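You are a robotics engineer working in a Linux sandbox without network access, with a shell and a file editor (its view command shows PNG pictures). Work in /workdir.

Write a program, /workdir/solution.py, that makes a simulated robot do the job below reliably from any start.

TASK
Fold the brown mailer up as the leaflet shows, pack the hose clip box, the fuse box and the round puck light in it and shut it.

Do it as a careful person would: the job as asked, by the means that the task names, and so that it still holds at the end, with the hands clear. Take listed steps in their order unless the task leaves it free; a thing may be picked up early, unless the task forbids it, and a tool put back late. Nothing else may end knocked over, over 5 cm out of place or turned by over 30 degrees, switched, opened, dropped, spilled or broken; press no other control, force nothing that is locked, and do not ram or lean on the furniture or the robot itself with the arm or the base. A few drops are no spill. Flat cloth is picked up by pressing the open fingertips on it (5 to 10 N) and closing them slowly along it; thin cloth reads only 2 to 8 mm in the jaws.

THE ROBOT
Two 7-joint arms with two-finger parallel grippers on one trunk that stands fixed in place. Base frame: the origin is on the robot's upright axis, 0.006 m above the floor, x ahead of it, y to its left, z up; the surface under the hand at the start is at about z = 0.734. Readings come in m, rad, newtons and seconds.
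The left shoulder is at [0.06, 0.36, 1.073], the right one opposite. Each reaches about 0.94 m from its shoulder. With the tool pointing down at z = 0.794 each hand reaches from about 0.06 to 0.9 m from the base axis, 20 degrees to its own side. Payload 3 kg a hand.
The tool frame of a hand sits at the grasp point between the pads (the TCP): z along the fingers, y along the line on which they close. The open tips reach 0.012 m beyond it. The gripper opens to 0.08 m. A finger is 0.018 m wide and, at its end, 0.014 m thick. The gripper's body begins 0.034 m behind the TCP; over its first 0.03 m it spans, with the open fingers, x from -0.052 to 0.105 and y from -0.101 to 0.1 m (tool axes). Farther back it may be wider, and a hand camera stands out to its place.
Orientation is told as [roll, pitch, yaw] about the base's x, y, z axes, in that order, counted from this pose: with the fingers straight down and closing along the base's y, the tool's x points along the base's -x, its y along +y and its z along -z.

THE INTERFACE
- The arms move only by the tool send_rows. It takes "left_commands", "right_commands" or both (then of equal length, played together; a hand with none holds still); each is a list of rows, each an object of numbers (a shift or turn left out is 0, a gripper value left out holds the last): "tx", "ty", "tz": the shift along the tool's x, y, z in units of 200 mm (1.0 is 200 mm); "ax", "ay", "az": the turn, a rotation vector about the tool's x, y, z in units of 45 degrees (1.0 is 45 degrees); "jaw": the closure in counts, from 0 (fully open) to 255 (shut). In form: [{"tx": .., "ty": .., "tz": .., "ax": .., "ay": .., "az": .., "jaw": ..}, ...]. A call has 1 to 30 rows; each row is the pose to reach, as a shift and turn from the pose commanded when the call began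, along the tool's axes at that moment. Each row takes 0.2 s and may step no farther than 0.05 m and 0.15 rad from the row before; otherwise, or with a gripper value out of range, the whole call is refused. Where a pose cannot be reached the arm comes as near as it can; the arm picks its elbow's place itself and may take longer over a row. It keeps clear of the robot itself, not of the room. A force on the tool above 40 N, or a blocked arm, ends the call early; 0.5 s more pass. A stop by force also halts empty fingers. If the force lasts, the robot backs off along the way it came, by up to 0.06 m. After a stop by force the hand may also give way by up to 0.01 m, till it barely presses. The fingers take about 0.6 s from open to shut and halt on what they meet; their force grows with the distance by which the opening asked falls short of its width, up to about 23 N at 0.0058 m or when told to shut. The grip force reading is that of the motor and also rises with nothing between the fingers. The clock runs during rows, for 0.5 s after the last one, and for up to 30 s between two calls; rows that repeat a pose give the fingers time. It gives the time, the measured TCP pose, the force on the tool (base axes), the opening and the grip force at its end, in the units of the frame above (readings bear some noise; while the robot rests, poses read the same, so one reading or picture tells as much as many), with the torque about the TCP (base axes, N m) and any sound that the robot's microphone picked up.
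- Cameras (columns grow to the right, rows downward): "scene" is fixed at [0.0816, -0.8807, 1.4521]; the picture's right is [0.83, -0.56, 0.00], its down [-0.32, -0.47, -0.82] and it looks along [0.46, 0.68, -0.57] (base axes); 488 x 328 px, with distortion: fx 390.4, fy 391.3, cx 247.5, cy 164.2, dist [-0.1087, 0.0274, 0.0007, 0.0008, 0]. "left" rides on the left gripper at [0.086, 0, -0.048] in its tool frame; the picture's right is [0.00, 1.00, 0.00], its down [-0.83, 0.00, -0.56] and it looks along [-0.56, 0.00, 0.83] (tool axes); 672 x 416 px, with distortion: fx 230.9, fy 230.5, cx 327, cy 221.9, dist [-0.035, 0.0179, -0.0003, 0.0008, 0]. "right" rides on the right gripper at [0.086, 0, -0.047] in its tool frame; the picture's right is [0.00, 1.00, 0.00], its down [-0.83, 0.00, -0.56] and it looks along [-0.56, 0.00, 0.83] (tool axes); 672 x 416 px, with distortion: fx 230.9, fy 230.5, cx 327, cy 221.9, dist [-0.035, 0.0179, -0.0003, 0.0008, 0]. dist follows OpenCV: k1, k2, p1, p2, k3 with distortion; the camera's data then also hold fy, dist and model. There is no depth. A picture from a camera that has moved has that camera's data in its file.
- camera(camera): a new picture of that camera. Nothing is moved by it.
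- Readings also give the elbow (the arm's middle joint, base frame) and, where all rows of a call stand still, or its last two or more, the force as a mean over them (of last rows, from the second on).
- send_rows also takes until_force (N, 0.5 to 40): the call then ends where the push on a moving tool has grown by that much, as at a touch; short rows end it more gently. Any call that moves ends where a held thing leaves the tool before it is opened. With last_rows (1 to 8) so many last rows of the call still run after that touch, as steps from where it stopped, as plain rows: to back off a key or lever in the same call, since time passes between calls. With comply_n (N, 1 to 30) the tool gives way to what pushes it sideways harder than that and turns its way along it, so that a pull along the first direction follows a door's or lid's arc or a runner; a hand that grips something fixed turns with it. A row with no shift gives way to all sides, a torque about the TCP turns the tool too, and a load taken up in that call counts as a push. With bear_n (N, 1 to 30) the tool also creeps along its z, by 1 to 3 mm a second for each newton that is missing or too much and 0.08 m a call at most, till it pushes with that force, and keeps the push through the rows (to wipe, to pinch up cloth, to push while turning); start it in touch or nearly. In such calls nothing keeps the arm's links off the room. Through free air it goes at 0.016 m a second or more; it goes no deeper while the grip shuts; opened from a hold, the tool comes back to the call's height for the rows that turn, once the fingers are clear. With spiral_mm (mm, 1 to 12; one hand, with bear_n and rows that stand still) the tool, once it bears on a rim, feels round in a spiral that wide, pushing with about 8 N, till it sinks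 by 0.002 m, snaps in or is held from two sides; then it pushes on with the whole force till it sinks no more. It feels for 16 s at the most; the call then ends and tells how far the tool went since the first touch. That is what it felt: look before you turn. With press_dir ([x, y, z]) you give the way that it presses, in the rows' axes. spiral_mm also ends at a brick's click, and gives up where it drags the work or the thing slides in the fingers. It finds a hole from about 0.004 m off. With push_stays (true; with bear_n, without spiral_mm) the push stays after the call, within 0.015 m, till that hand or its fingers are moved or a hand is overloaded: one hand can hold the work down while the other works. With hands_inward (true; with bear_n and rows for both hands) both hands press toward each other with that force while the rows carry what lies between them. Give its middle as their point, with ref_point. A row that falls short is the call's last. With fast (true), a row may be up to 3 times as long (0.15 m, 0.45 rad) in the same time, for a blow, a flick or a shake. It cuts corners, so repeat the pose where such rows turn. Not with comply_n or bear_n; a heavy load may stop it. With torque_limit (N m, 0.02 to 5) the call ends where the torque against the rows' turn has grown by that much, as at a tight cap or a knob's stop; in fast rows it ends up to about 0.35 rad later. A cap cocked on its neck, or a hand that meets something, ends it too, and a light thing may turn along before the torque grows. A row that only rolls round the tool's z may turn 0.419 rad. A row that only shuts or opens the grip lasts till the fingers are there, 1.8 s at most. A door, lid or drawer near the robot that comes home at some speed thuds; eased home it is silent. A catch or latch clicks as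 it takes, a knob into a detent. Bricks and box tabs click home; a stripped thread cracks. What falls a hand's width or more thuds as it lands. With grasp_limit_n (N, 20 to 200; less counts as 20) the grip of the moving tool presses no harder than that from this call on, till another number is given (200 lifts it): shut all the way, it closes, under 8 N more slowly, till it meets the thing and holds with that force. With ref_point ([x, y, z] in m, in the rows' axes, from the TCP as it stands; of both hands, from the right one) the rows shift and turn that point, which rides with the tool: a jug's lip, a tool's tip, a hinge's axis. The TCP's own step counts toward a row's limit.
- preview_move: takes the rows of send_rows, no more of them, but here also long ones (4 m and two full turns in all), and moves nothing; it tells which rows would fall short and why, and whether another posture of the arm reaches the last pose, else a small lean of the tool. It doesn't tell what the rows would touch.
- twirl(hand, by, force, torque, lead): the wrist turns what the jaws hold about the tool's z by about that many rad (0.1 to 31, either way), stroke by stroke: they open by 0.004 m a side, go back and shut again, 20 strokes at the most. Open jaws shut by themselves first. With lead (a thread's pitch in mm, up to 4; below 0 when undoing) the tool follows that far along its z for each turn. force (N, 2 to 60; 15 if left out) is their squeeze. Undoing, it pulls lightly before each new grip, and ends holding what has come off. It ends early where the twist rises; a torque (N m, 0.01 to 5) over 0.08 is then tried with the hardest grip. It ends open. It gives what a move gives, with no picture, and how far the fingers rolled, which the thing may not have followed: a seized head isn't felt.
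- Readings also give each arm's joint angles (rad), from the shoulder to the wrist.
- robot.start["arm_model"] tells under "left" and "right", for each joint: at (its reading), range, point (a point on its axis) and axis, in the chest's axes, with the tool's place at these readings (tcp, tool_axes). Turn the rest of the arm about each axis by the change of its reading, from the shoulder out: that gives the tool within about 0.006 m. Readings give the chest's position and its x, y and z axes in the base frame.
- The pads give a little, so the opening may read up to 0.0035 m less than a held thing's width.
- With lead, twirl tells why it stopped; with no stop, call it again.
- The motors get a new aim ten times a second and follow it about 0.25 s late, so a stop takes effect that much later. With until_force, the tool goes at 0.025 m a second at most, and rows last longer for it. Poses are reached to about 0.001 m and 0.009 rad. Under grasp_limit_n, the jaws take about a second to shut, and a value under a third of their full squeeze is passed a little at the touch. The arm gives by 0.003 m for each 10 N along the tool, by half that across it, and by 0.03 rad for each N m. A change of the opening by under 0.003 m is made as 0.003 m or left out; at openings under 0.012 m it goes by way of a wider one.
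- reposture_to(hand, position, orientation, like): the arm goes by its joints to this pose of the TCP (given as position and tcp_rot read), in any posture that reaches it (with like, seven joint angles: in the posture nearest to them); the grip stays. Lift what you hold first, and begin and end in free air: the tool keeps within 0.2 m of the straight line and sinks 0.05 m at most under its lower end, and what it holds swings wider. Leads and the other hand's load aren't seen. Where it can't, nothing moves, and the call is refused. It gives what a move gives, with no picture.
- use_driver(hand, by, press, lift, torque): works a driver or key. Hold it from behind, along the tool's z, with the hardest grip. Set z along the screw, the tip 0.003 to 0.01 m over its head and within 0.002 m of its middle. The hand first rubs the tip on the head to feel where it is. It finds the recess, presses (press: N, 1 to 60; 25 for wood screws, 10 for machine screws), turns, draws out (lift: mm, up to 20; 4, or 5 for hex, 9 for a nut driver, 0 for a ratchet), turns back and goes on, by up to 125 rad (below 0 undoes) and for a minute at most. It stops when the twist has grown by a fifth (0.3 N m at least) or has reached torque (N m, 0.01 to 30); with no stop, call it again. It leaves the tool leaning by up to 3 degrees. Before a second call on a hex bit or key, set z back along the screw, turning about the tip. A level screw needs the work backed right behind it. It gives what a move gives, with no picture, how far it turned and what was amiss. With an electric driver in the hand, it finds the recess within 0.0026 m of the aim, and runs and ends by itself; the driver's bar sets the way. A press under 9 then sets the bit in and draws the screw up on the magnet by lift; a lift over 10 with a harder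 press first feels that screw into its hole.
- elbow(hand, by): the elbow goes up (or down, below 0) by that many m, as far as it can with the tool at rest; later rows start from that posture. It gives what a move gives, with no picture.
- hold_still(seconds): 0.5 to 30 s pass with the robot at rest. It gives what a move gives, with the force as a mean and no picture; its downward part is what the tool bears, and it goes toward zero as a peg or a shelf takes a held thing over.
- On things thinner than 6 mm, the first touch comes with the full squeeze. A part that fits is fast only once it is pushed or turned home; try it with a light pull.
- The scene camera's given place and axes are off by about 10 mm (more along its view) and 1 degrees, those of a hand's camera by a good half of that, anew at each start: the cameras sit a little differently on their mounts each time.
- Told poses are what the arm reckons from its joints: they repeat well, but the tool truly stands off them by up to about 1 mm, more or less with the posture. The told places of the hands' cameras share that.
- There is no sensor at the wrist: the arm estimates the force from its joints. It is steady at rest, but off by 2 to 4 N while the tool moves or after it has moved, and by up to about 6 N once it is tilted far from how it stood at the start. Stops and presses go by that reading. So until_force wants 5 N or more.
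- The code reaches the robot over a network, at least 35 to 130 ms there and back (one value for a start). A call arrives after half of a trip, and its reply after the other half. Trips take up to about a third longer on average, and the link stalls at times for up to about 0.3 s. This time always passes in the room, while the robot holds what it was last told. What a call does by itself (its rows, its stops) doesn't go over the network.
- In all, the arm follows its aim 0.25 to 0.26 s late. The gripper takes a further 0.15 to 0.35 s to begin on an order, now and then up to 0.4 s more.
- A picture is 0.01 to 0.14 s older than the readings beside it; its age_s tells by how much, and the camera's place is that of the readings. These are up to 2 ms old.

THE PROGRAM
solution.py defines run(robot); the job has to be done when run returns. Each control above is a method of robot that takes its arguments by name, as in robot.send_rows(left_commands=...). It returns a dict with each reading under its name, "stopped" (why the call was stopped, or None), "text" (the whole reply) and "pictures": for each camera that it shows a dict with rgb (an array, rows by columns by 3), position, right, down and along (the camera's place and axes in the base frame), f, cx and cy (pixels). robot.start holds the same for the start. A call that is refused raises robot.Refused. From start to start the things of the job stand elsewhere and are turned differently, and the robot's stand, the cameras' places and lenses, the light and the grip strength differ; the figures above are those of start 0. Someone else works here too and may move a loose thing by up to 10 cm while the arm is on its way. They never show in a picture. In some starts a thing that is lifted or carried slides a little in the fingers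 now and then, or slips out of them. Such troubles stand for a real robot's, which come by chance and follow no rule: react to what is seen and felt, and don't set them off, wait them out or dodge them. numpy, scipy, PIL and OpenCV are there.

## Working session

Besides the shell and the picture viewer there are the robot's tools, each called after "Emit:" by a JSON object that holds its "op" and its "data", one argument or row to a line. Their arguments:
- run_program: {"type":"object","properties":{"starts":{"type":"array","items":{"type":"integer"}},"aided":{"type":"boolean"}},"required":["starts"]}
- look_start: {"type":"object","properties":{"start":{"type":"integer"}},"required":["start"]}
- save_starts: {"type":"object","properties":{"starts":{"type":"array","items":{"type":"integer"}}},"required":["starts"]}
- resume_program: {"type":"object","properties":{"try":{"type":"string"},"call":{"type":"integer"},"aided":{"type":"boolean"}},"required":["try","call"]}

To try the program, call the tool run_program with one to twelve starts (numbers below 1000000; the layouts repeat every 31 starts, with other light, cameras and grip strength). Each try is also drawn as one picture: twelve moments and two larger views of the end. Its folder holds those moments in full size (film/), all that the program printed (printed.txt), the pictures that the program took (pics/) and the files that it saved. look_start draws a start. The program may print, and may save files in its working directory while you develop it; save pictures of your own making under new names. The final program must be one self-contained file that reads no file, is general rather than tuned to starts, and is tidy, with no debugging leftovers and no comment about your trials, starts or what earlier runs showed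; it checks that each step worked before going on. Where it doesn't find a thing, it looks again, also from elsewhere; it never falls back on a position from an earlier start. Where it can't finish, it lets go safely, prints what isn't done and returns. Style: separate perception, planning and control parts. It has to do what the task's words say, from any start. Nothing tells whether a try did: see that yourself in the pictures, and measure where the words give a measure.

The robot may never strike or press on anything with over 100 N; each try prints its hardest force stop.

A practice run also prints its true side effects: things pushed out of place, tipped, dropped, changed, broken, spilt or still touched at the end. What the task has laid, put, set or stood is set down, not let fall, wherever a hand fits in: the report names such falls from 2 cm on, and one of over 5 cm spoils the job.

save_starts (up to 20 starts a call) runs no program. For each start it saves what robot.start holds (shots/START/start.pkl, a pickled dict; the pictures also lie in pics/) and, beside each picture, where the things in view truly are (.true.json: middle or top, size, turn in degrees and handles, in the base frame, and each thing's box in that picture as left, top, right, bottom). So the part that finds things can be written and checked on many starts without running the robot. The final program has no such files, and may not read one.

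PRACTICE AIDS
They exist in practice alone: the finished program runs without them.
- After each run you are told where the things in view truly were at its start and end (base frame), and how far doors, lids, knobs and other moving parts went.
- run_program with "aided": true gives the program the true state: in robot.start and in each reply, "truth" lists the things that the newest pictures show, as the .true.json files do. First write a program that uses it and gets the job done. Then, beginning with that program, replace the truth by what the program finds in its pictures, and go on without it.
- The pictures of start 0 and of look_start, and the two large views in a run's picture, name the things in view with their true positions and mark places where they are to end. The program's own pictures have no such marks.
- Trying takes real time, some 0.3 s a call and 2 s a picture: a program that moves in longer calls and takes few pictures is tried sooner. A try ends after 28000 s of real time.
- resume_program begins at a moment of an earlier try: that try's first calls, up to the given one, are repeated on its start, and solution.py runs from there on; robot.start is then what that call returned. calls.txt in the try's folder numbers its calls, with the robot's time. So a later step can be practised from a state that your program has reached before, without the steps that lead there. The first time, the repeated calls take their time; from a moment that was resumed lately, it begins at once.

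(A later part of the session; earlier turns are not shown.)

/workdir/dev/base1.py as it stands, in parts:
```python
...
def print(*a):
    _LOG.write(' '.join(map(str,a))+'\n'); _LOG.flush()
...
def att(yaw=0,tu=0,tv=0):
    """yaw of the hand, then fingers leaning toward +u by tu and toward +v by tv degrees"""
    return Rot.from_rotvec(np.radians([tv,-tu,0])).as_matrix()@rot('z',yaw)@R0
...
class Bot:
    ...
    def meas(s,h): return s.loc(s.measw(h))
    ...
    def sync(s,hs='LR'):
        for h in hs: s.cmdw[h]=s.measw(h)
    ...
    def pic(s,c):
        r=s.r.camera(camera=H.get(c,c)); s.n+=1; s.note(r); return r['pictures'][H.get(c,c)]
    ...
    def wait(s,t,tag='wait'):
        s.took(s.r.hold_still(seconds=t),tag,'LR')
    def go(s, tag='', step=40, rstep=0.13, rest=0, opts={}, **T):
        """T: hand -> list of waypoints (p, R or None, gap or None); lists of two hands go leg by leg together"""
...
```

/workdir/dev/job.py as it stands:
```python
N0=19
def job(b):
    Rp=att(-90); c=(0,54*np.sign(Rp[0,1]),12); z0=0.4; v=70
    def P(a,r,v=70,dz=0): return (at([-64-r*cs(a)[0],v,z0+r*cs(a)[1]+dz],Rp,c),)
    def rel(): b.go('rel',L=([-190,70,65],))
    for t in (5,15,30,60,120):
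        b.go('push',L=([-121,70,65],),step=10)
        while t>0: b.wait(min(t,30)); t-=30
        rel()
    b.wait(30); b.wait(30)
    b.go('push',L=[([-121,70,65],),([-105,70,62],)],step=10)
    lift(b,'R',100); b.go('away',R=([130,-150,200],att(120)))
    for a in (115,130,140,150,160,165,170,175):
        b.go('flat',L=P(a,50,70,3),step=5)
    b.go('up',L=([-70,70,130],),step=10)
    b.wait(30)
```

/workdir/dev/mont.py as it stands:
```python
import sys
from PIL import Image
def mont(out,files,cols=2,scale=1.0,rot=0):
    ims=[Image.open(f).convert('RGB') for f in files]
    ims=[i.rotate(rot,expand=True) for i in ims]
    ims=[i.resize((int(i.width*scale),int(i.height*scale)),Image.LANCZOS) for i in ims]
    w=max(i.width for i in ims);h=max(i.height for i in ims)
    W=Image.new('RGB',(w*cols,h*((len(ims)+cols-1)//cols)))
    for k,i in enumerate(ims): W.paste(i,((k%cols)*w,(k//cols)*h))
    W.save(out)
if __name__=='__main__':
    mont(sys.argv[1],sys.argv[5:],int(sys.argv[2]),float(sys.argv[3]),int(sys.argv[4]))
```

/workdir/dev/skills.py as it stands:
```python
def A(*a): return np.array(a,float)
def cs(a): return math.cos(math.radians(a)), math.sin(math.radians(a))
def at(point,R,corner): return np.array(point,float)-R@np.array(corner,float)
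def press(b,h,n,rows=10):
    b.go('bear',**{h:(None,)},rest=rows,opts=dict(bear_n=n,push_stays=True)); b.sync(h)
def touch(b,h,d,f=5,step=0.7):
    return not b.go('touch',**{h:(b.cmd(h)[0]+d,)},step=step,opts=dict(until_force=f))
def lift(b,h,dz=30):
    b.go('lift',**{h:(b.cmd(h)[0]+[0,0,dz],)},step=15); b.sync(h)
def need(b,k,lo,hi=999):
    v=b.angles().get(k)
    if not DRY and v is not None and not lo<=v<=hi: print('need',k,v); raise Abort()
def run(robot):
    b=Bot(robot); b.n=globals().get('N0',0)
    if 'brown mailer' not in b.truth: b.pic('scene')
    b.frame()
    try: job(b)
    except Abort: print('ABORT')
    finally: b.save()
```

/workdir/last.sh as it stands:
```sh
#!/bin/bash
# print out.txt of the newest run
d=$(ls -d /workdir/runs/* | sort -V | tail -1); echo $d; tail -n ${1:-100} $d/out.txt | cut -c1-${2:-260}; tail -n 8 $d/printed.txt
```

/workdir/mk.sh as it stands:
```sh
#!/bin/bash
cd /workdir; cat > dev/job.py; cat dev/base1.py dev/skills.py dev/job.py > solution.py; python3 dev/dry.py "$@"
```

```bash
cd /workdir && ./last.sh 50
```

```text
/workdir/runs/013_start13
[20] push L(-122 70 64.3) F(-7 1 -1) g79.6 |M 0 0 2 y0 t0| F=89
[21] wait L(-122 70 64.3) F(-7 1 -1) g79.6 R(22 -55 17.0) F(5 -1 19) g80.0 |M 0 0 2 y0 t0| F=89
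[22] rel L(-190 70 65.3) F(-0 0 -0) g80.0 |M 0 0 2 y0 t0| F=50
[23] push L(-121 70 65.3) F(-4 -0 2) g79.6 |M 0 0 2 y0 t0| F=89
[24] wait L(-121 70 65.2) F(-4 -0 2) g79.6 R(22 -55 17.0) F(5 -1 19) g80.0 |M 0 0 2 y0 t0| F=89
[25] rel L(-190 71 64.6) F(-0 0 -0) g80.0 |M 0 0 2 y0 t0| F=51
[26] push L(-121 70 65.4) F(-6 -1 1) g79.6 |M 0 0 2 y0 t0| F=90
[27] wait L(-121 70 65.3) F(-6 -0 1) g79.6 R(22 -55 17.0) F(5 -1 19) g80.0 |M 0 0 2 y0 t0| F=90
[28] rel L(-190 70 64.8) F(0 0 -0) g80.0 |M 0 0 2 y0 t0| F=52
[29] push L(-121 70 65.6) F(-5 -0 2) g79.6 |M 0 0 2 y0 t0| F=90
[30] wait L(-121 70 65.5) F(-5 0 1) g79.6 R(22 -55 17.0) F(5 -0 19) g80.0 |M 0 0 2 y0 t0| F=90
[31] wait L(-121 70 65.5) F(-5 1 1) g79.6 R(22 -55 17.0) F(5 -0 19) g80.0 |M 0 0 2 y0 t0| F=90
[32] rel L(-189 70 65.2) F(0 1 -0) g80.0 |M 0 0 2 y0 t0| F=52
[33] push L(-121 70 65.5) F(-5 -1 2) g79.6 |M 0 0 2 y0 t0| F=89
[34] wait L(-121 70 65.4) F(-4 -1 2) g79.6 R(22 -55 17.0) F(5 -0 19) g80.0 |M 0 0 2 y0 t0| F=89
[35] wait L(-121 70 65.4) F(-4 -1 2) g79.6 R(22 -55 16.9) F(5 0 19) g80.0 |M 0 0 2 y0 t0| F=89
[36] wait L(-121 71 65.4) F(-4 -0 1) g79.6 R(22 -55 16.9) F(4 0 19) g80.0 |M 0 0 2 y0 t0| F=89
[37] wait L(-121 71 65.4) F(-4 -0 1) g79.6 R(22 -55 16.9) F(4 0 19) g80.0 |M 0 0 2 y0 t0| F=89
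[38] rel L(-190 70 64.8) F(1 1 -1) g80.0 |M 0 0 2 y0 t0| F=52
[39] wait L(-190 70 64.6) F(1 1 -1) g80.0 R(22 -55 16.9) F(4 0 19) g80.0 |M 0 0 2 y0 t0| F=52
[40] wait L(-190 70 64.6) F(0 1 -1) g80.0 R(21 -55 16.9) F(4 -0 20) g80.0 |M -1 0 2 y0 t0| F=52
[41] push L(-105 70 62.4) F(-6 -1 2) g79.6 |M -1 0 2 y0 t0| F=107
[42] lift R(19 -56 107.9) F(1 -0 -2) g80.0 |M 46 -4 2 y-4 t0| F=58
ABORT
```

```bash
cd /workdir
ls runs/003_start0/pics; grep -n "pic" runs/003_start0/solution.py | tail -20
```

```text
000_left.json
000_left.png
000_right.json
000_right.png
000_scene.json
000_scene.png
002_right.json
002_right.png
003_left.json
003_left.png
006_right.json
006_right.png
008_right.json
008_right.png
010_right.json
010_right.png
013_right.json
013_right.png
015_right.json
015_right.png
017_right.json
017_right.png
021_left.json
021_left.png
024_left.json
024_left.png
026_left.json
026_left.png
028_left.json
028_left.png
031_left.json
031_left.png
033_left.json
033_left.png
037_left.json
037_left.png
038_scene.json
038_scene.png
040_left.json
040_left.png
042_left.json
042_left.png
1:import math, time, pickle
44:    def pic(c,n):
49:    print(r['text']); print(r.keys(), r['pictures'].keys(), time.time()-t0)
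50:    r=pic('right','leaf'); print(r['text'], r.keys()); pic('left','blank')
52:        b.go(right=([0.71,y,z],ori(0,-25,0))); pic('right','leaf%d'%i)
54:        b.go(right=([0.66,y,z],ori(0,-25,0))); pic('right','leafb%d'%i)
57:        b.go(left=([x-0.03,y,0.80],ori(0,34,0))); pic('left','b%d'%i)
62:    pic('left','g0'); pic('scene','s0')
64:    pic('left','g1')
66:    pic('left','g2')
68:    pickle.dump(shots,open('shots.pkl','wb'))
```

```bash
cd /workdir && python3 dev/mont.py pics/a.png 2 1.0 180 runs/003_start0/pics/{006,010,013,017}_right.png
```

```text
(no output)
```

View /workdir/pics/a.png

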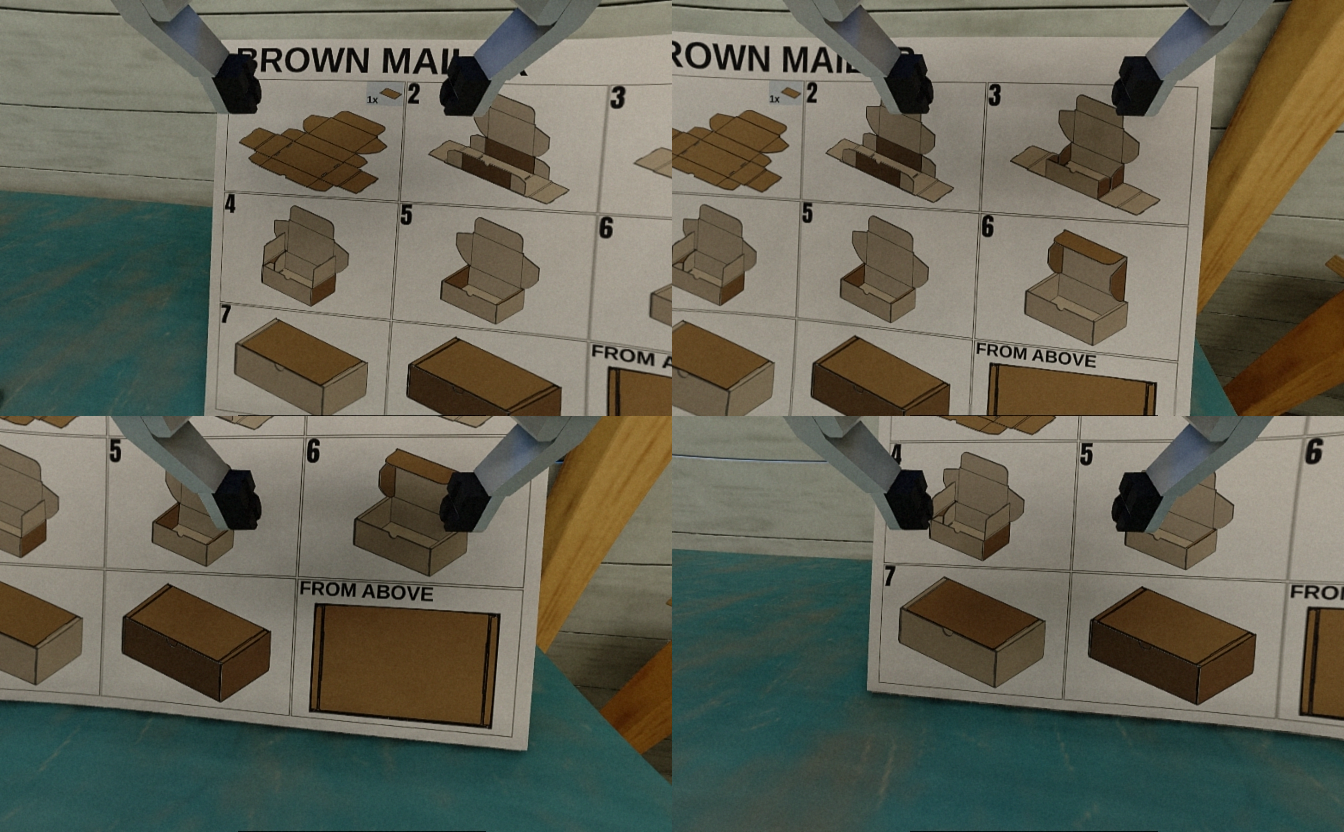

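```bash
cd /workdir && python3 - <<'E'
import json
for s in range(31):
    T={}
    for c in ('scene','left','right'):
        for t in json.load(open(f'shots/{s}/pics/000_{c}.true.json'))['things']: T[t['name']]=t
    o=f'{s:2d}'
    for n in ('brown mailer','hose clip box','fuse box','round puck light','mailer leaflet'):
        t=T.get(n); o+=' | %4.0f %4.0f %4.0f'%(t['centre'][0]*1000,t['centre'][1]*1000,t['yaw']) if t else ' |      -        '
    print(o)
E
./mk.sh 012 19 <<'E'
N0=19
def job(b):
    Rp=att(-90); c=(0,54*np.sign(Rp[0,1]),12); z0=0.4; v=90
    def P(a,r,dz=0): return (at([-64-r*cs(a)[0],v,z0+r*cs(a)[1]+dz],Rp,c),)
    b.go('push',L=[([-181,v,27],)]+[P(a,67,-15) for a in range(30,91,10)]+[P(a,52,2) for a in range(100,151,10)],step=10)
    b.wait(8)
    b.go('rel',L=[P(a,54,2) for a in range(140,89,-10)]+[([-150,v,70],)],step=15)
    b.go('over',L=[([-150,v,100],),([-70,v,100],),([-70,v,60],)])
    c2=(0,40*np.sign(Rp[0,1]),12)
    def Q(a,r=55): return (at([-64-r*cs(a)[0]+1.5,v,z0+r*cs(a)[1]+2],Rp,c2),)
    for lo in (70,55,40,20):
        b.go('back',L=[Q(a) for a in range(90,lo-1,-5)],step=10)
        b.wait(6)
        b.go('rel',L=[Q(a,57) for a in range(lo+10,116,10)],step=15)
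E
```

```text
 0 |  378   10  -90 |  471 -367  117 |  691  170  -87 |  561  322  107 |  748 -466  -96
 1 |  536    4 -104 |  611 -310  -92 |  677  407   -2 |  707  194   58 |  779 -426 -115
 2 |  537  -94  -64 |  406 -386  -79 |  543  328 -136 |  515  193 -157 |  691 -561 -103
 3 |  608   48  132 |  652 -318 -123 |  457  369  -98 |  713  295  -78 |      -        
 4 |  509   -2  142 |  591 -297   55 |  632  194   21 |  428  289  -67 |  792 -423  -75
 5 |  427  -82 -112 |  596 -395  156 |  564  340 -126 |  643  172   94 |  827 -457  -86
 6 |  423    0  -62 |  567 -311  -10 |  580  318 -108 |  424  330 -140 |  813 -319 -106
 7 |  452   48 -122 |  487 -320  -65 |  698  371 -101 |  716  123   77 |      -        
 8 |  459   24  -94 |  568 -336 -102 |  518  345  -89 |  598  283  -36 |      -        
 9 |  540  -20  -62 |  657 -416 -163 |  675  321 -122 |  377  320   41 |      -        
10 |  600  112 -154 |  598 -431  -38 |  557  319   41 |  396  326 -155 |  869 -346  -62
11 |  618    0  170 |  565 -386  -76 |  707  248   13 |  461  263  117 |      -        
12 |  486  153  -82 |  647 -114  -90 |  716  484 -151 |  606  400  -15 |      -        
13 |  492  -14  -86 |  460 -398  -21 |  667  331  136 |  771  165  132 |      -        
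14 |  604 -193 -104 |  359 -307    4 |  643  134   41 |  508  146  -90 |      -        
15 |  388 -156  -66 |  442 -468  132 |  478  230    0 |  580  322 -178 |  684 -563 -109
16 |  544   14 -103 |  766 -342 -163 |  390  403  -85 |  541  334   80 |      -        
17 |  500   31  -85 |  503 -385  104 |  365  246   27 |  491  388   43 |  909 -268  -87
18 |  490 -200  -92 |  471 -513  -50 |  743    0  155 |  614  148  136 |  700 -661 -106
19 |  640   77 -172 |  519 -350 -167 |  630  369 -152 |  462  360    3 |      -        
20 |  458  -99  -89 |  473 -416   23 |  613  375 -124 |  581  165   99 |  670 -502  -91
21 |  567  174  -51 |  557 -327  132 |  446  470 -113 |  593  470  -90 |      -        
22 |  585   63  139 |  713 -418  -49 |  562  368 -154 |  442  311   94 |      -        
23 |  540   15  -74 |  600 -359  -69 |  636  254   31 |  329  380 -126 |      -        
24 |  453   71 -108 |  664 -354 -147 |  762  181  107 |  464  406   75 |      -        
25 |  376   35 -100 |  457 -247 -100 |  550  225  167 |  322  331  -81 |      -        
26 |  629   40   70 |  435 -203  -61 |  589  349  115 |  404  342 -137 |      -        
27 |  539  -57  -38 |  382 -392   51 |  412  187   -5 |  420  310 -160 |  714 -466  -88
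28 |  526  -32 -101 |  478 -439 -144 |  591  331   15 |  397  300  126 |      -        
29 |  389   10  -76 |  372 -443   96 |  654  252 -152 |  382  369  -11 |  693 -355  -75
30 |  546   85  179 |  635 -340    5 |  398  379   39 |  623  331   43 |      -        
dry: calls 16 time 53
```

Emit:
{"op": "resume_program", "data": {
  "try": "012_start13",
  "call": 19,
  "aided": true
}}

```text
start 13: the program ran to its end; ended at 109 s after 16 calls; force stops 0; side effects: parcel is still touched; parcel right side is still touched; picture: runs/014_start13/film.png
truly, at the start (base frame, m): brown mailer middle [0.492, -0.014, 0.737], turned -86.0 degrees; hose clip box middle [0.46, -0.398, 0.745], turned -21.0 degrees; brown mailer inside top [0.496, -0.014, 0.738], turned -86.0 degrees; fuse box middle [0.667, 0.331, 0.744], turned 136.0 degrees; round puck light middle [0.771, 0.165, 0.744], turned 132.0 degrees; brown mailer left inner wall middle [0.475, 0.197, 0.737], turned to 0.0 degrees (shut 90.0, open 0.0); brown mailer left back ear middle [0.578, 0.122, 0.737], turned to 0.0 degrees (shut 90.0, open 0.0); brown mailer left wall top middle [0.478, 0.16, 0.737], turned to 0.0 degrees (shut 90.0, open 0.0); brown mailer left lid wing middle [0.677, 0.118, 0.737], turned to 0.0 degrees (shut 90.0, open 0.0); brown mailer left outer wall middle [0.481, 0.123, 0.737], turned to 0.0 degrees (shut 90.0, open 0.0); brown mailer right inner wall middle [0.508, -0.225, 0.737], turned to 0.0 degrees (shut 90.0, open 0.0); brown mailer right wall top middle [0.505, -0.188, 0.737], turned to 0.0 degrees (shut 90.0, open 0.0); brown mailer right outer wall middle [0.502, -0.151, 0.737], turned to 0.0 degrees (shut 90.0, open 0.0); brown mailer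 right front ear middle [0.405, -0.15, 0.737], turned to -0.0 degrees (shut 90.0, open 0.0); brown mailer right back ear middle [0.598, -0.135, 0.737], turned to 0.0 degrees (shut 90.0, open 0.0); brown mailer left front ear middle [0.385, 0.107, 0.737], turned to -0.0 degrees (shut 90.0, open 0.0)
truly, at the end (base frame, m): brown mailer middle [0.494, -0.013, 0.737], turned -86.0 degrees; hose clip box middle [0.46, -0.398, 0.745], turned -21.0 degrees; brown mailer inside top [0.498, -0.013, 0.738], turned -86.0 degrees; brown mailer left front ear middle [0.396, 0.109, 0.757], turned to -3.8 degrees (shut 90.0, open 0.0); brown mailer right outer wall middle [0.504, -0.15, 0.737], turned to -0.0 degrees (shut 90.0, open 0.0); brown mailer back wall middle [0.592, -0.007, 0.737], turned to 0.0 degrees (shut 90.0, open 0.0); brown mailer front wall middle [0.405, -0.019, 0.76], turned to 42.1 degrees (shut 90.0, open 0.0); brown mailer right back ear middle [0.6, -0.135, 0.737], turned to 0.0 degrees (shut 90.0, open 0.0); brown mailer left outer wall middle [0.485, 0.124, 0.737], turned to 0.0 degrees (shut 90.0, open 0.0); brown mailer right wall top middle [0.506, -0.188, 0.737], turned to 0.0 degrees (shut 90.0, open 0.0); brown mailer left wall top middle [0.482, 0.161, 0.737], turned to -0.0 degrees (shut 90.0, open 0.0); brown mailer right front ear middle [0.414, -0.148, 0.757], turned to -3.8 degrees (shut 90.0, open 0.0); brown mailer right inner wall middle [0.509, -0.224, 0.737], turned to 0.0 degrees (shut 90.0, open 0.0); brown mailer left inner wall middle [0.48, 0.198, 0.737], turned to -0.0 degrees (shut 90.0, open 0.0); brown mailer lid middle [0.688, 0.0, 0.737], turned to -0.0 degrees (shut 90.0, open 0.0); brown mailer right lid wing middle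 [0.697, -0.117, 0.737], turned to 0.0 degrees (shut 90.0, open 0.0)
truly, parts that move: brown mailer left inner wall turns from 90 (shut) to 0 (open) degrees: 0 at the start, 0 to 0 on the way, -0 at the end; brown mailer left back ear turns from 90 (shut) to 0 (open) degrees: 0 at the start, 0 to 0 on the way, 0 at the end; brown mailer left wall top turns from 90 (shut) to 0 (open) degrees: 0 at the start, 0 to 0 on the way, -0 at the end; brown mailer left lid wing turns from 90 (shut) to 0 (open) degrees: 0 at the start, 0 to 0 on the way, 0 at the end; brown mailer left outer wall turns from 90 (shut) to 0 (open) degrees: 0 at the start, 0 to 0.1 on the way, 0 at the end; brown mailer right inner wall turns from 90 (shut) to 0 (open) degrees: 0 at the start, 0 to 0 on the way, 0 at the end; brown mailer right wall top turns from 90 (shut) to 0 (open) degrees: 0 at the start, 0 to 0 on the way, 0 at the end; brown mailer right outer wall turns from 90 (shut) to 0 (open) degrees: 0 at the start, 0 to 0 on the way, -0 at the end
```

```bash
cd /workdir && ./last.sh 50; ./mk.sh 8 <<'E'
def job(b):
    Rh=att(0,20); Rp=att(-90); c=(0,-14*np.sign(Rp[0,1]),12); v=40
    b.go('pre',L=([250,v+80,150],Rp,0),R=([-30,-100,200],att(0),80))
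    b.go('pre',L=[([342,v,100],),([342,v,18],)],R=[([-30,v-30,120],Rh),([-30,v-30,21],)])
    b.pic('left')
    press(b,'R',20)
    touch(b,'L',[0,0,-10])
    z0=b.meas('L')[0][2]-12
    def P(a,r,dz=0): return (at([64+r*cs(a)[0],v,z0+r*cs(a)[1]+dz],Rp,c),)
    b.go('in',L=P(0,256),step=2)
    b.go('in',L=P(0,252),step=1)
    for a in (1,2,4,7,10): b.go('arc%d'%a,L=P(a,252-a/4),step=2)
    need(b,'B',2)
    for a in (15,20,30,40,50,60,70,80,90): b.go('arc%d'%a,L=P(a,252-a/5),step=10)
    b.go('rel',L=[P(a,248-a/6) for a in range(80,19,-10)],step=20)
E
```

```text
/workdir/runs/014_start13
[20] push L(-75 90 43.4) F(-13 5 12) g78.8 |M 1 -0 2 y-1 t0| F=143 Lfe=-16 Rfe=-16
[21] wait L(-74 90 42.1) F(-10 4 8) g79.2 R(23 -55 17.0) F(6 -1 18) g80.0 |M 1 -0 2 y-1 t0| F=146 Lfe=-27 Rfe=-27
[22] rel L(-150 90 69.5) F(-0 1 -0) g80.0 |M 1 -0 2 y-1 t0| F=86 Lfe=-12 Rfe=-12
[23] over L(-70 90 59.8) F(0 0 0) g80.0 |M 1 -0 2 y0 t0| F=86 Lfe=-12 Rfe=-12
[24] back L(-121 90 65.8) F(-0 1 0) g80.0 |M 1 -0 2 y0 t0| F=70 Lfe=-12 Rfe=-12
[25] wait L(-121 90 65.7) F(-0 1 -0) g80.0 R(22 -55 17.0) F(5 -1 19) g80.0 |M 0 0 2 y0 t0| F=70 Lfe=-12 Rfe=-12
[26] rel L(-83 90 67.3) F(-2 1 0) g80.0 |M 0 0 2 y0 t0| F=70 Lfe=-12 Rfe=-12
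[27] back L(-134 90 59.1) F(2 2 2) g80.0 |M -1 0 2 y0 t0| F=56 Lfe=-7 Rfe=-7
[28] wait L(-134 90 59.3) F(2 1 1) g80.0 R(21 -55 17.1) F(3 -1 20) g80.0 |M -1 0 2 y0 t0| F=56 Lfe=-7 Rfe=-7
[29] rel L(-78 90 65.6) F(-3 0 0) g80.0 |M -1 0 2 y0 t0| F=69 Lfe=-9 Rfe=-9
[30] back L(-145 90 49.8) F(1 1 3) g80.0 |M -1 0 2 y0 t0| F=41 Lfe=-4 Rfe=-4
[31] wait L(-145 90 49.7) F(1 1 3) g80.0 R(21 -55 17.1) F(2 -1 20) g80.0 |M -1 0 2 y0 t0| F=41 Lfe=-4 Rfe=-4
[32] rel L(-83 90 67.0) F(-3 1 0) g80.0 |M -1 0 2 y0 t0| F=62 Lfe=-9 Rfe=-9
[33] back L(-154 90 33.5) F(-1 2 3) g80.0 |M -1 0 2 y0 t0| F=20 Lfe=-1 Rfe=-1
[34] wait L(-154 90 33.1) F(-2 2 4) g80.0 R(21 -55 17.1) F(2 -1 20) g80.0 |M -1 0 2 y0 t0| F=20 Lfe=-1 Rfe=-1
[35] rel L(-83 90 66.8) F(-2 1 0) g80.0 |M -1 0 2 y0 t0| F=42 Lfe=-4 Rfe=-4
call 2 job:pre: L IK err 0.068 row 6 q=[0.4, 1.44, 0.01, 0.51, -0.01, 1.2, -1.23]
call 5 job:touch: L IK err 0.073 row 9 q=[0.4, 1.45, 0.01, 0.5, -0.01, 1.19, -1.23]
call 6 job:in: L IK err 0.065 row 0 q=[0.41, 1.44, 0.01, 0.51, -0.01, 1.19, -1.23]
call 7 job:in: L IK err 0.006 row 0 q=[0.41, 1.37, 0.01, 0.64, -0.01, 1.12, -1.23]
dry: calls 22 time 28
```

```bash
cd /workdir
python3 dev/dry.py 0
```

```text
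call 2 job:pre: R near limit j7; R IK err 0.132 row 6 q=[0.85, 0.49, 0.01, 2.37, -1.39, 0.27, 2.08]
call 4 job:bear: R IK err 0.132 row 0 q=[0.85, 0.49, 0.01, 2.37, -1.39, 0.27, 2.08]
dry: calls 22 time 27
```

```bash
cd /workdir && sed -i 's/Rh=att(0,20)/Rh=att(0,0)/' dev/job.py && cp dev/job.py /tmp/j && ./mk.sh 0 < /tmp/j
```

```text
call 20 job:arc80: arms 4 Lbody-l7 row 4; hands 4 Lbody-Rl7 row 4
call 21 job:arc90: arms -29 Lbody-l7 row 4; hands 0 Lbody-Rl7 row 0
call 22 job:rel: arms -21 Lbody-l7 row 0; hands 0 Lbody-Rl7 row 0
dry: calls 22 time 27
```

Emit:
{"op": "run_program", "data": {
  "starts": [0],
  "aided": true
}}

```text
start 0: the program ran to its end; ended at 36 s after 21 calls; force stops 0; side effects: parcel is still touched; picture: runs/015_start0/film.png
truly, at the start (base frame, m): brown mailer middle [0.378, 0.01, 0.735], turned -90.0 degrees; hose clip box middle [0.471, -0.367, 0.743], turned 117.0 degrees; brown mailer inside top [0.382, 0.01, 0.737], turned -90.0 degrees; fuse box middle [0.691, 0.17, 0.743], turned -87.0 degrees; round puck light middle [0.561, 0.322, 0.743], turned 107.0 degrees; brown mailer right lid wing middle [0.573, -0.109, 0.735], turned to 0.0 degrees (shut 90.0, open 0.0); brown mailer right back ear middle [0.474, -0.119, 0.735], turned to 0.0 degrees (shut 90.0, open 0.0); brown mailer left inner wall middle [0.379, 0.221, 0.735], turned to 0.0 degrees (shut 90.0, open 0.0); brown mailer left wall top middle [0.379, 0.185, 0.735], turned to 0.0 degrees (shut 90.0, open 0.0); brown mailer left back ear middle [0.475, 0.138, 0.735], turned to 0.0 degrees (shut 90.0, open 0.0); brown mailer right inner wall middle [0.377, -0.202, 0.735], turned to 0.0 degrees (shut 90.0, open 0.0); mailer leaflet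 middle [0.748, -0.466, 0.866], turned -96.0 degrees; brown mailer left outer wall middle [0.379, 0.147, 0.735], turned to 0.0 degrees (shut 90.0, open 0.0); brown mailer right wall top middle [0.378, -0.165, 0.735], turned to 0.0 degrees (shut 90.0, open 0.0); brown mailer left lid wing middle [0.574, 0.126, 0.735], turned to 0.0 degrees (shut 90.0, open 0.0); brown mailer lid middle [0.573, 0.009, 0.735], turned to -0.0 degrees (shut 90.0, open 0.0)
truly, at the end (base frame, m): brown mailer middle [0.378, 0.01, 0.735], turned -90.0 degrees; hose clip box middle [0.471, -0.367, 0.743], turned 117.0 degrees; brown mailer inside top [0.382, 0.01, 0.737], turned -90.0 degrees; fuse box middle [0.691, 0.17, 0.743], turned -87.0 degrees; round puck light middle [0.561, 0.322, 0.743], turned 107.0 degrees; brown mailer front wall middle [0.281, 0.011, 0.735], turned to 0.0 degrees (shut 90.0, open 0.0); brown mailer back wall middle [0.476, 0.01, 0.735], turned to -0.0 degrees (shut 90.0, open 0.0); brown mailer left outer wall middle [0.379, 0.148, 0.735], turned to 0.0 degrees (shut 90.0, open 0.0); brown mailer left front ear middle [0.282, 0.139, 0.735], turned to 0.0 degrees (shut 90.0, open 0.0); brown mailer right outer wall middle [0.378, -0.127, 0.735], turned to 0.0 degrees (shut 90.0, open 0.0); brown mailer right front ear middle [0.281, -0.118, 0.735], turned to 0.0 degrees (shut 90.0, open 0.0); brown mailer left wall top middle [0.379, 0.185, 0.735], turned to -0.0 degrees (shut 90.0, open 0.0); brown mailer left back ear middle [0.475, 0.139, 0.735], turned to 0.0 degrees (shut 90.0, open 0.0); brown mailer right wall top middle [0.378, -0.165, 0.735], turned to -0.0 degrees (shut 90.0, open 0.0); brown mailer right back ear middle [0.475, -0.119, 0.735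], turned to 0.0 degrees (shut 90.0, open 0.0); brown mailer left inner wall middle [0.379, 0.222, 0.735], turned to -0.0 degrees (shut 90.0, open 0.0)
truly, parts that move: brown mailer right lid wing turns from 90 (shut) to 0 (open) degrees: 0 at the start, 0 to 0 on the way, 0 at the end; brown mailer right back ear turns from 90 (shut) to 0 (open) degrees: 0 at the start, 0 to 0 on the way, 0 at the end; brown mailer left inner wall turns from 90 (shut) to 0 (open) degrees: 0 at the start, 0 to 0 on the way, -0 at the end; brown mailer left wall top turns from 90 (shut) to 0 (open) degrees: 0 at the start, 0 to 0 on the way, -0 at the end; brown mailer left back ear turns from 90 (shut) to 0 (open) degrees: 0 at the start, 0 to 0 on the way, 0 at the end; brown mailer right inner wall turns from 90 (shut) to 0 (open) degrees: 0 at the start, 0 to 0 on the way, 0 at the end; brown mailer left outer wall turns from 90 (shut) to 0 (open) degrees: 0 at the start, 0 to 0 on the way, 0 at the end; brown mailer right wall top turns from 90 (shut) to 0 (open) degrees: 0 at the start, 0 to 0 on the way, -0 at the end
```

```bash
cd /workdir && ./last.sh 50
```

```text
/workdir/runs/015_start0
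[1] pre L(250 120 150.6) F(1 -1 1) g0.0 R(-31 -101 199.7) F(2 1 0) g80.2 |M 0 0 1 y0 t0| 
[2] pre L(342 39 19.3) F(0 -0 2) g0.0 R(-30 9 20.5) F(1 -1 2) g80.2 |M 0 0 1 y0 t0| 
[4] bear R(-30 9 15.0) F(-3 -6 17) g80.2 |M 0 0 1 y0 t0| 
[5] touch L(342 40 11.9) F(2 -1 0) g0.0 |M 0 0 1 y0 t0|  stopped in row 15 (left hand): TOUCH
[6] in L(334 40 11.8) F(1 -2 0) g0.0 |M 0 0 1 y0 t0| 
[7] in L(332 40 12.7) F(4 -0 -0) g0.0 |M 0 0 1 y0 t0| 
[8] arc1 L(332 40 16.7) F(4 -0 -1) g0.0 |M 0 0 1 y0 t0| 
[9] arc2 L(331 40 21.5) F(7 -1 1) g0.0 |M 0 0 1 y0 t0| B=1 lid=2
[10] arc4 L(330 40 29.8) F(5 1 0) g0.0 |M 0 0 1 y0 t0| B=2 lid=3
[11] arc7 L(329 40 43.2) F(7 -0 -0) g0.0 |M 0 0 1 y0 t0| B=4 lid=4
[12] arc10 L(327 40 56.3) F(8 -2 1) g0.0 |M 0 0 1 y0 t0| B=5 lid=7 tuck=2
[13] arc15 L(322 41 78.0) F(7 -0 1) g0.0 |M 0 0 1 y0 t0| B=7 lid=10 tuck=4
[14] arc20 L(314 41 98.5) F(8 0 2) g0.0 |M 0 0 1 y0 t0| B=9 lid=13 tuck=5
[15] arc30 L(293 41 136.1) F(6 1 3) g0.0 |M 0 0 1 y0 t0| B=10 lid=25 tuck=7
[16] arc40 L(265 40 168.0) F(2 0 1) g0.0 |M 0 0 1 y0 t0| lid=7
[17] arc50 L(234 40 196.8) F(1 0 -0) g0.0 |M 0 0 1 y0 t0| 
[18] arc60 L(198 39 219.3) F(1 -1 0) g0.0 |M 0 0 1 y0 t0| 
[19] arc70 L(160 40 234.9) F(2 -1 -0) g0.0 |M 0 0 1 y0 t0| 
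[20] arc80 L(119 39 243.8) F(1 0 1) g0.0 |M 0 0 1 y0 t0| 
[21] arc90 L(98 39 244.4) F(1 0 2) g0.0 |M 0 0 1 y0 t0|  left hand out of reach, approached as far as the arm can: row 3 (row 3: the arm would meet the other arm; short by 0.004 m and 0.0 rad)
ABORT
```

```bash
cd /workdir && ./mk.sh 13 <<'E'
def job(b):
    Rh=att(180,-20); Rp=att(-90); c=(0,54*np.sign(Rp[0,1]),12)
    b.go('pre',L=([-150,160,200],att(-45),80),R=([60,-200,200],att(90),80))
    b.go('pre',L=[([-195,-10,120],Rp),([-195,-10,18],)],R=[([28,-55,120],Rh),([28,-55,21],)])
    b.pic('scene')
    press(b,'R',20)
    touch(b,'L',[0,0,-10])
    z0=b.meas('L')[0][2]-12
    def P(a,r,v=-10,dz=0): return (at([-64-r*cs(a)[0],v,z0+r*cs(a)[1]+dz],Rp,c),)
    b.go('in',L=P(0,67.5),step=2)
    b.go('in',L=P(0,61.5),step=1)
    b.go('arc',L=[P(a,61.5+a/25) for a in range(3,46,3)],step=4); need(b,'F',30)
    b.go('rel',L=P(40,80),step=5)
    v=88
    b.go('re',L=[P(8,80,v),P(15,67,v,-15)])
    b.go('push',L=[P(a,67,v,-15) for a in range(20,91,10)],step=12,rest=22)
    b.go('rel',L=([-170,v,68],),step=15)
    b.go('push',L=[P(a,56,v,2) for a in range(90,161,10)],step=10,rest=15)
    b.go('rel',L=[P(a,58,v,2) for a in range(150,89,-10)]+[([-150,v,72],)],step=15)
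    b.go('push',L=[P(a,56,v,2) for a in range(90,161,10)],step=10)
    b.go('bear',L=(None,),rest=29,opts=dict(bear_n=25)); b.sync('L')
    b.go('rel',L=[P(a,58,v,2) for a in range(150,89,-10)]+[([-150,v,72],)],step=15)
E
for s in 8 17 23 28; do python3 dev/dry.py $s; done
```

```text
call 13 job:push: arms 16 l7-l56 row 27
call 14 job:rel: arms 18 l7-l56 row 0
call 15 job:push: arms 16 l7-l56 row 10
call 16 job:bear: arms 16 l7-l56 row 29
call 17 job:rel: arms 18 l7-l56 row 0
dry: calls 17 time 42
call 1 job:pre: L near limit j4
call 2 job:pre: L near limit j4
dry: calls 17 time 41
call 13 job:push: arms 19 l7-l56 row 27
call 14 job:rel: arms 20 l7-l56 row 0
call 15 job:push: arms 19 l7-l56 row 10
call 16 job:bear: arms 19 l7-l56 row 29
call 17 job:rel: arms 20 l7-l56 row 0
dry: calls 17 time 41
call 8 job:arc: arms 12 l7-l5b row 14
call 9 job:rel: arms 14 l7-l5b row 0
call 13 job:push: arms 11 l7-l56 row 12
call 14 job:rel: arms 12 l7-l56 row 0
call 15 job:push: arms 11 l7-l56 row 10
call 16 job:bear: arms 11 l7-l56 row 29
call 17 job:rel: arms 12 l7-l56 row 0
dry: calls 17 time 42
dry: calls 17 time 41
```

```bash
cd /workdir && sed -e 's/\[28,-55,/[32,-68,/g' -e 's/v=88/v=92/' -e 's/-10,1/-20,1/g' -e 's/v=-10/v=-20/' dev/job.py > /tmp/j && ./mk.sh 13 </tmp/j; for s in 1 8 16 17 28 20; do echo $s; python3 dev/dry.py $s; done
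```

```text
dry: calls 17 time 42
1
dry: calls 17 time 41
8
call 1 job:pre: L near limit j4
call 2 job:pre: L near limit j4
dry: calls 17 time 41
16
dry: calls 17 time 41
17
dry: calls 17 time 42
28
dry: calls 17 time 41
20
dry: calls 17 time 42
```

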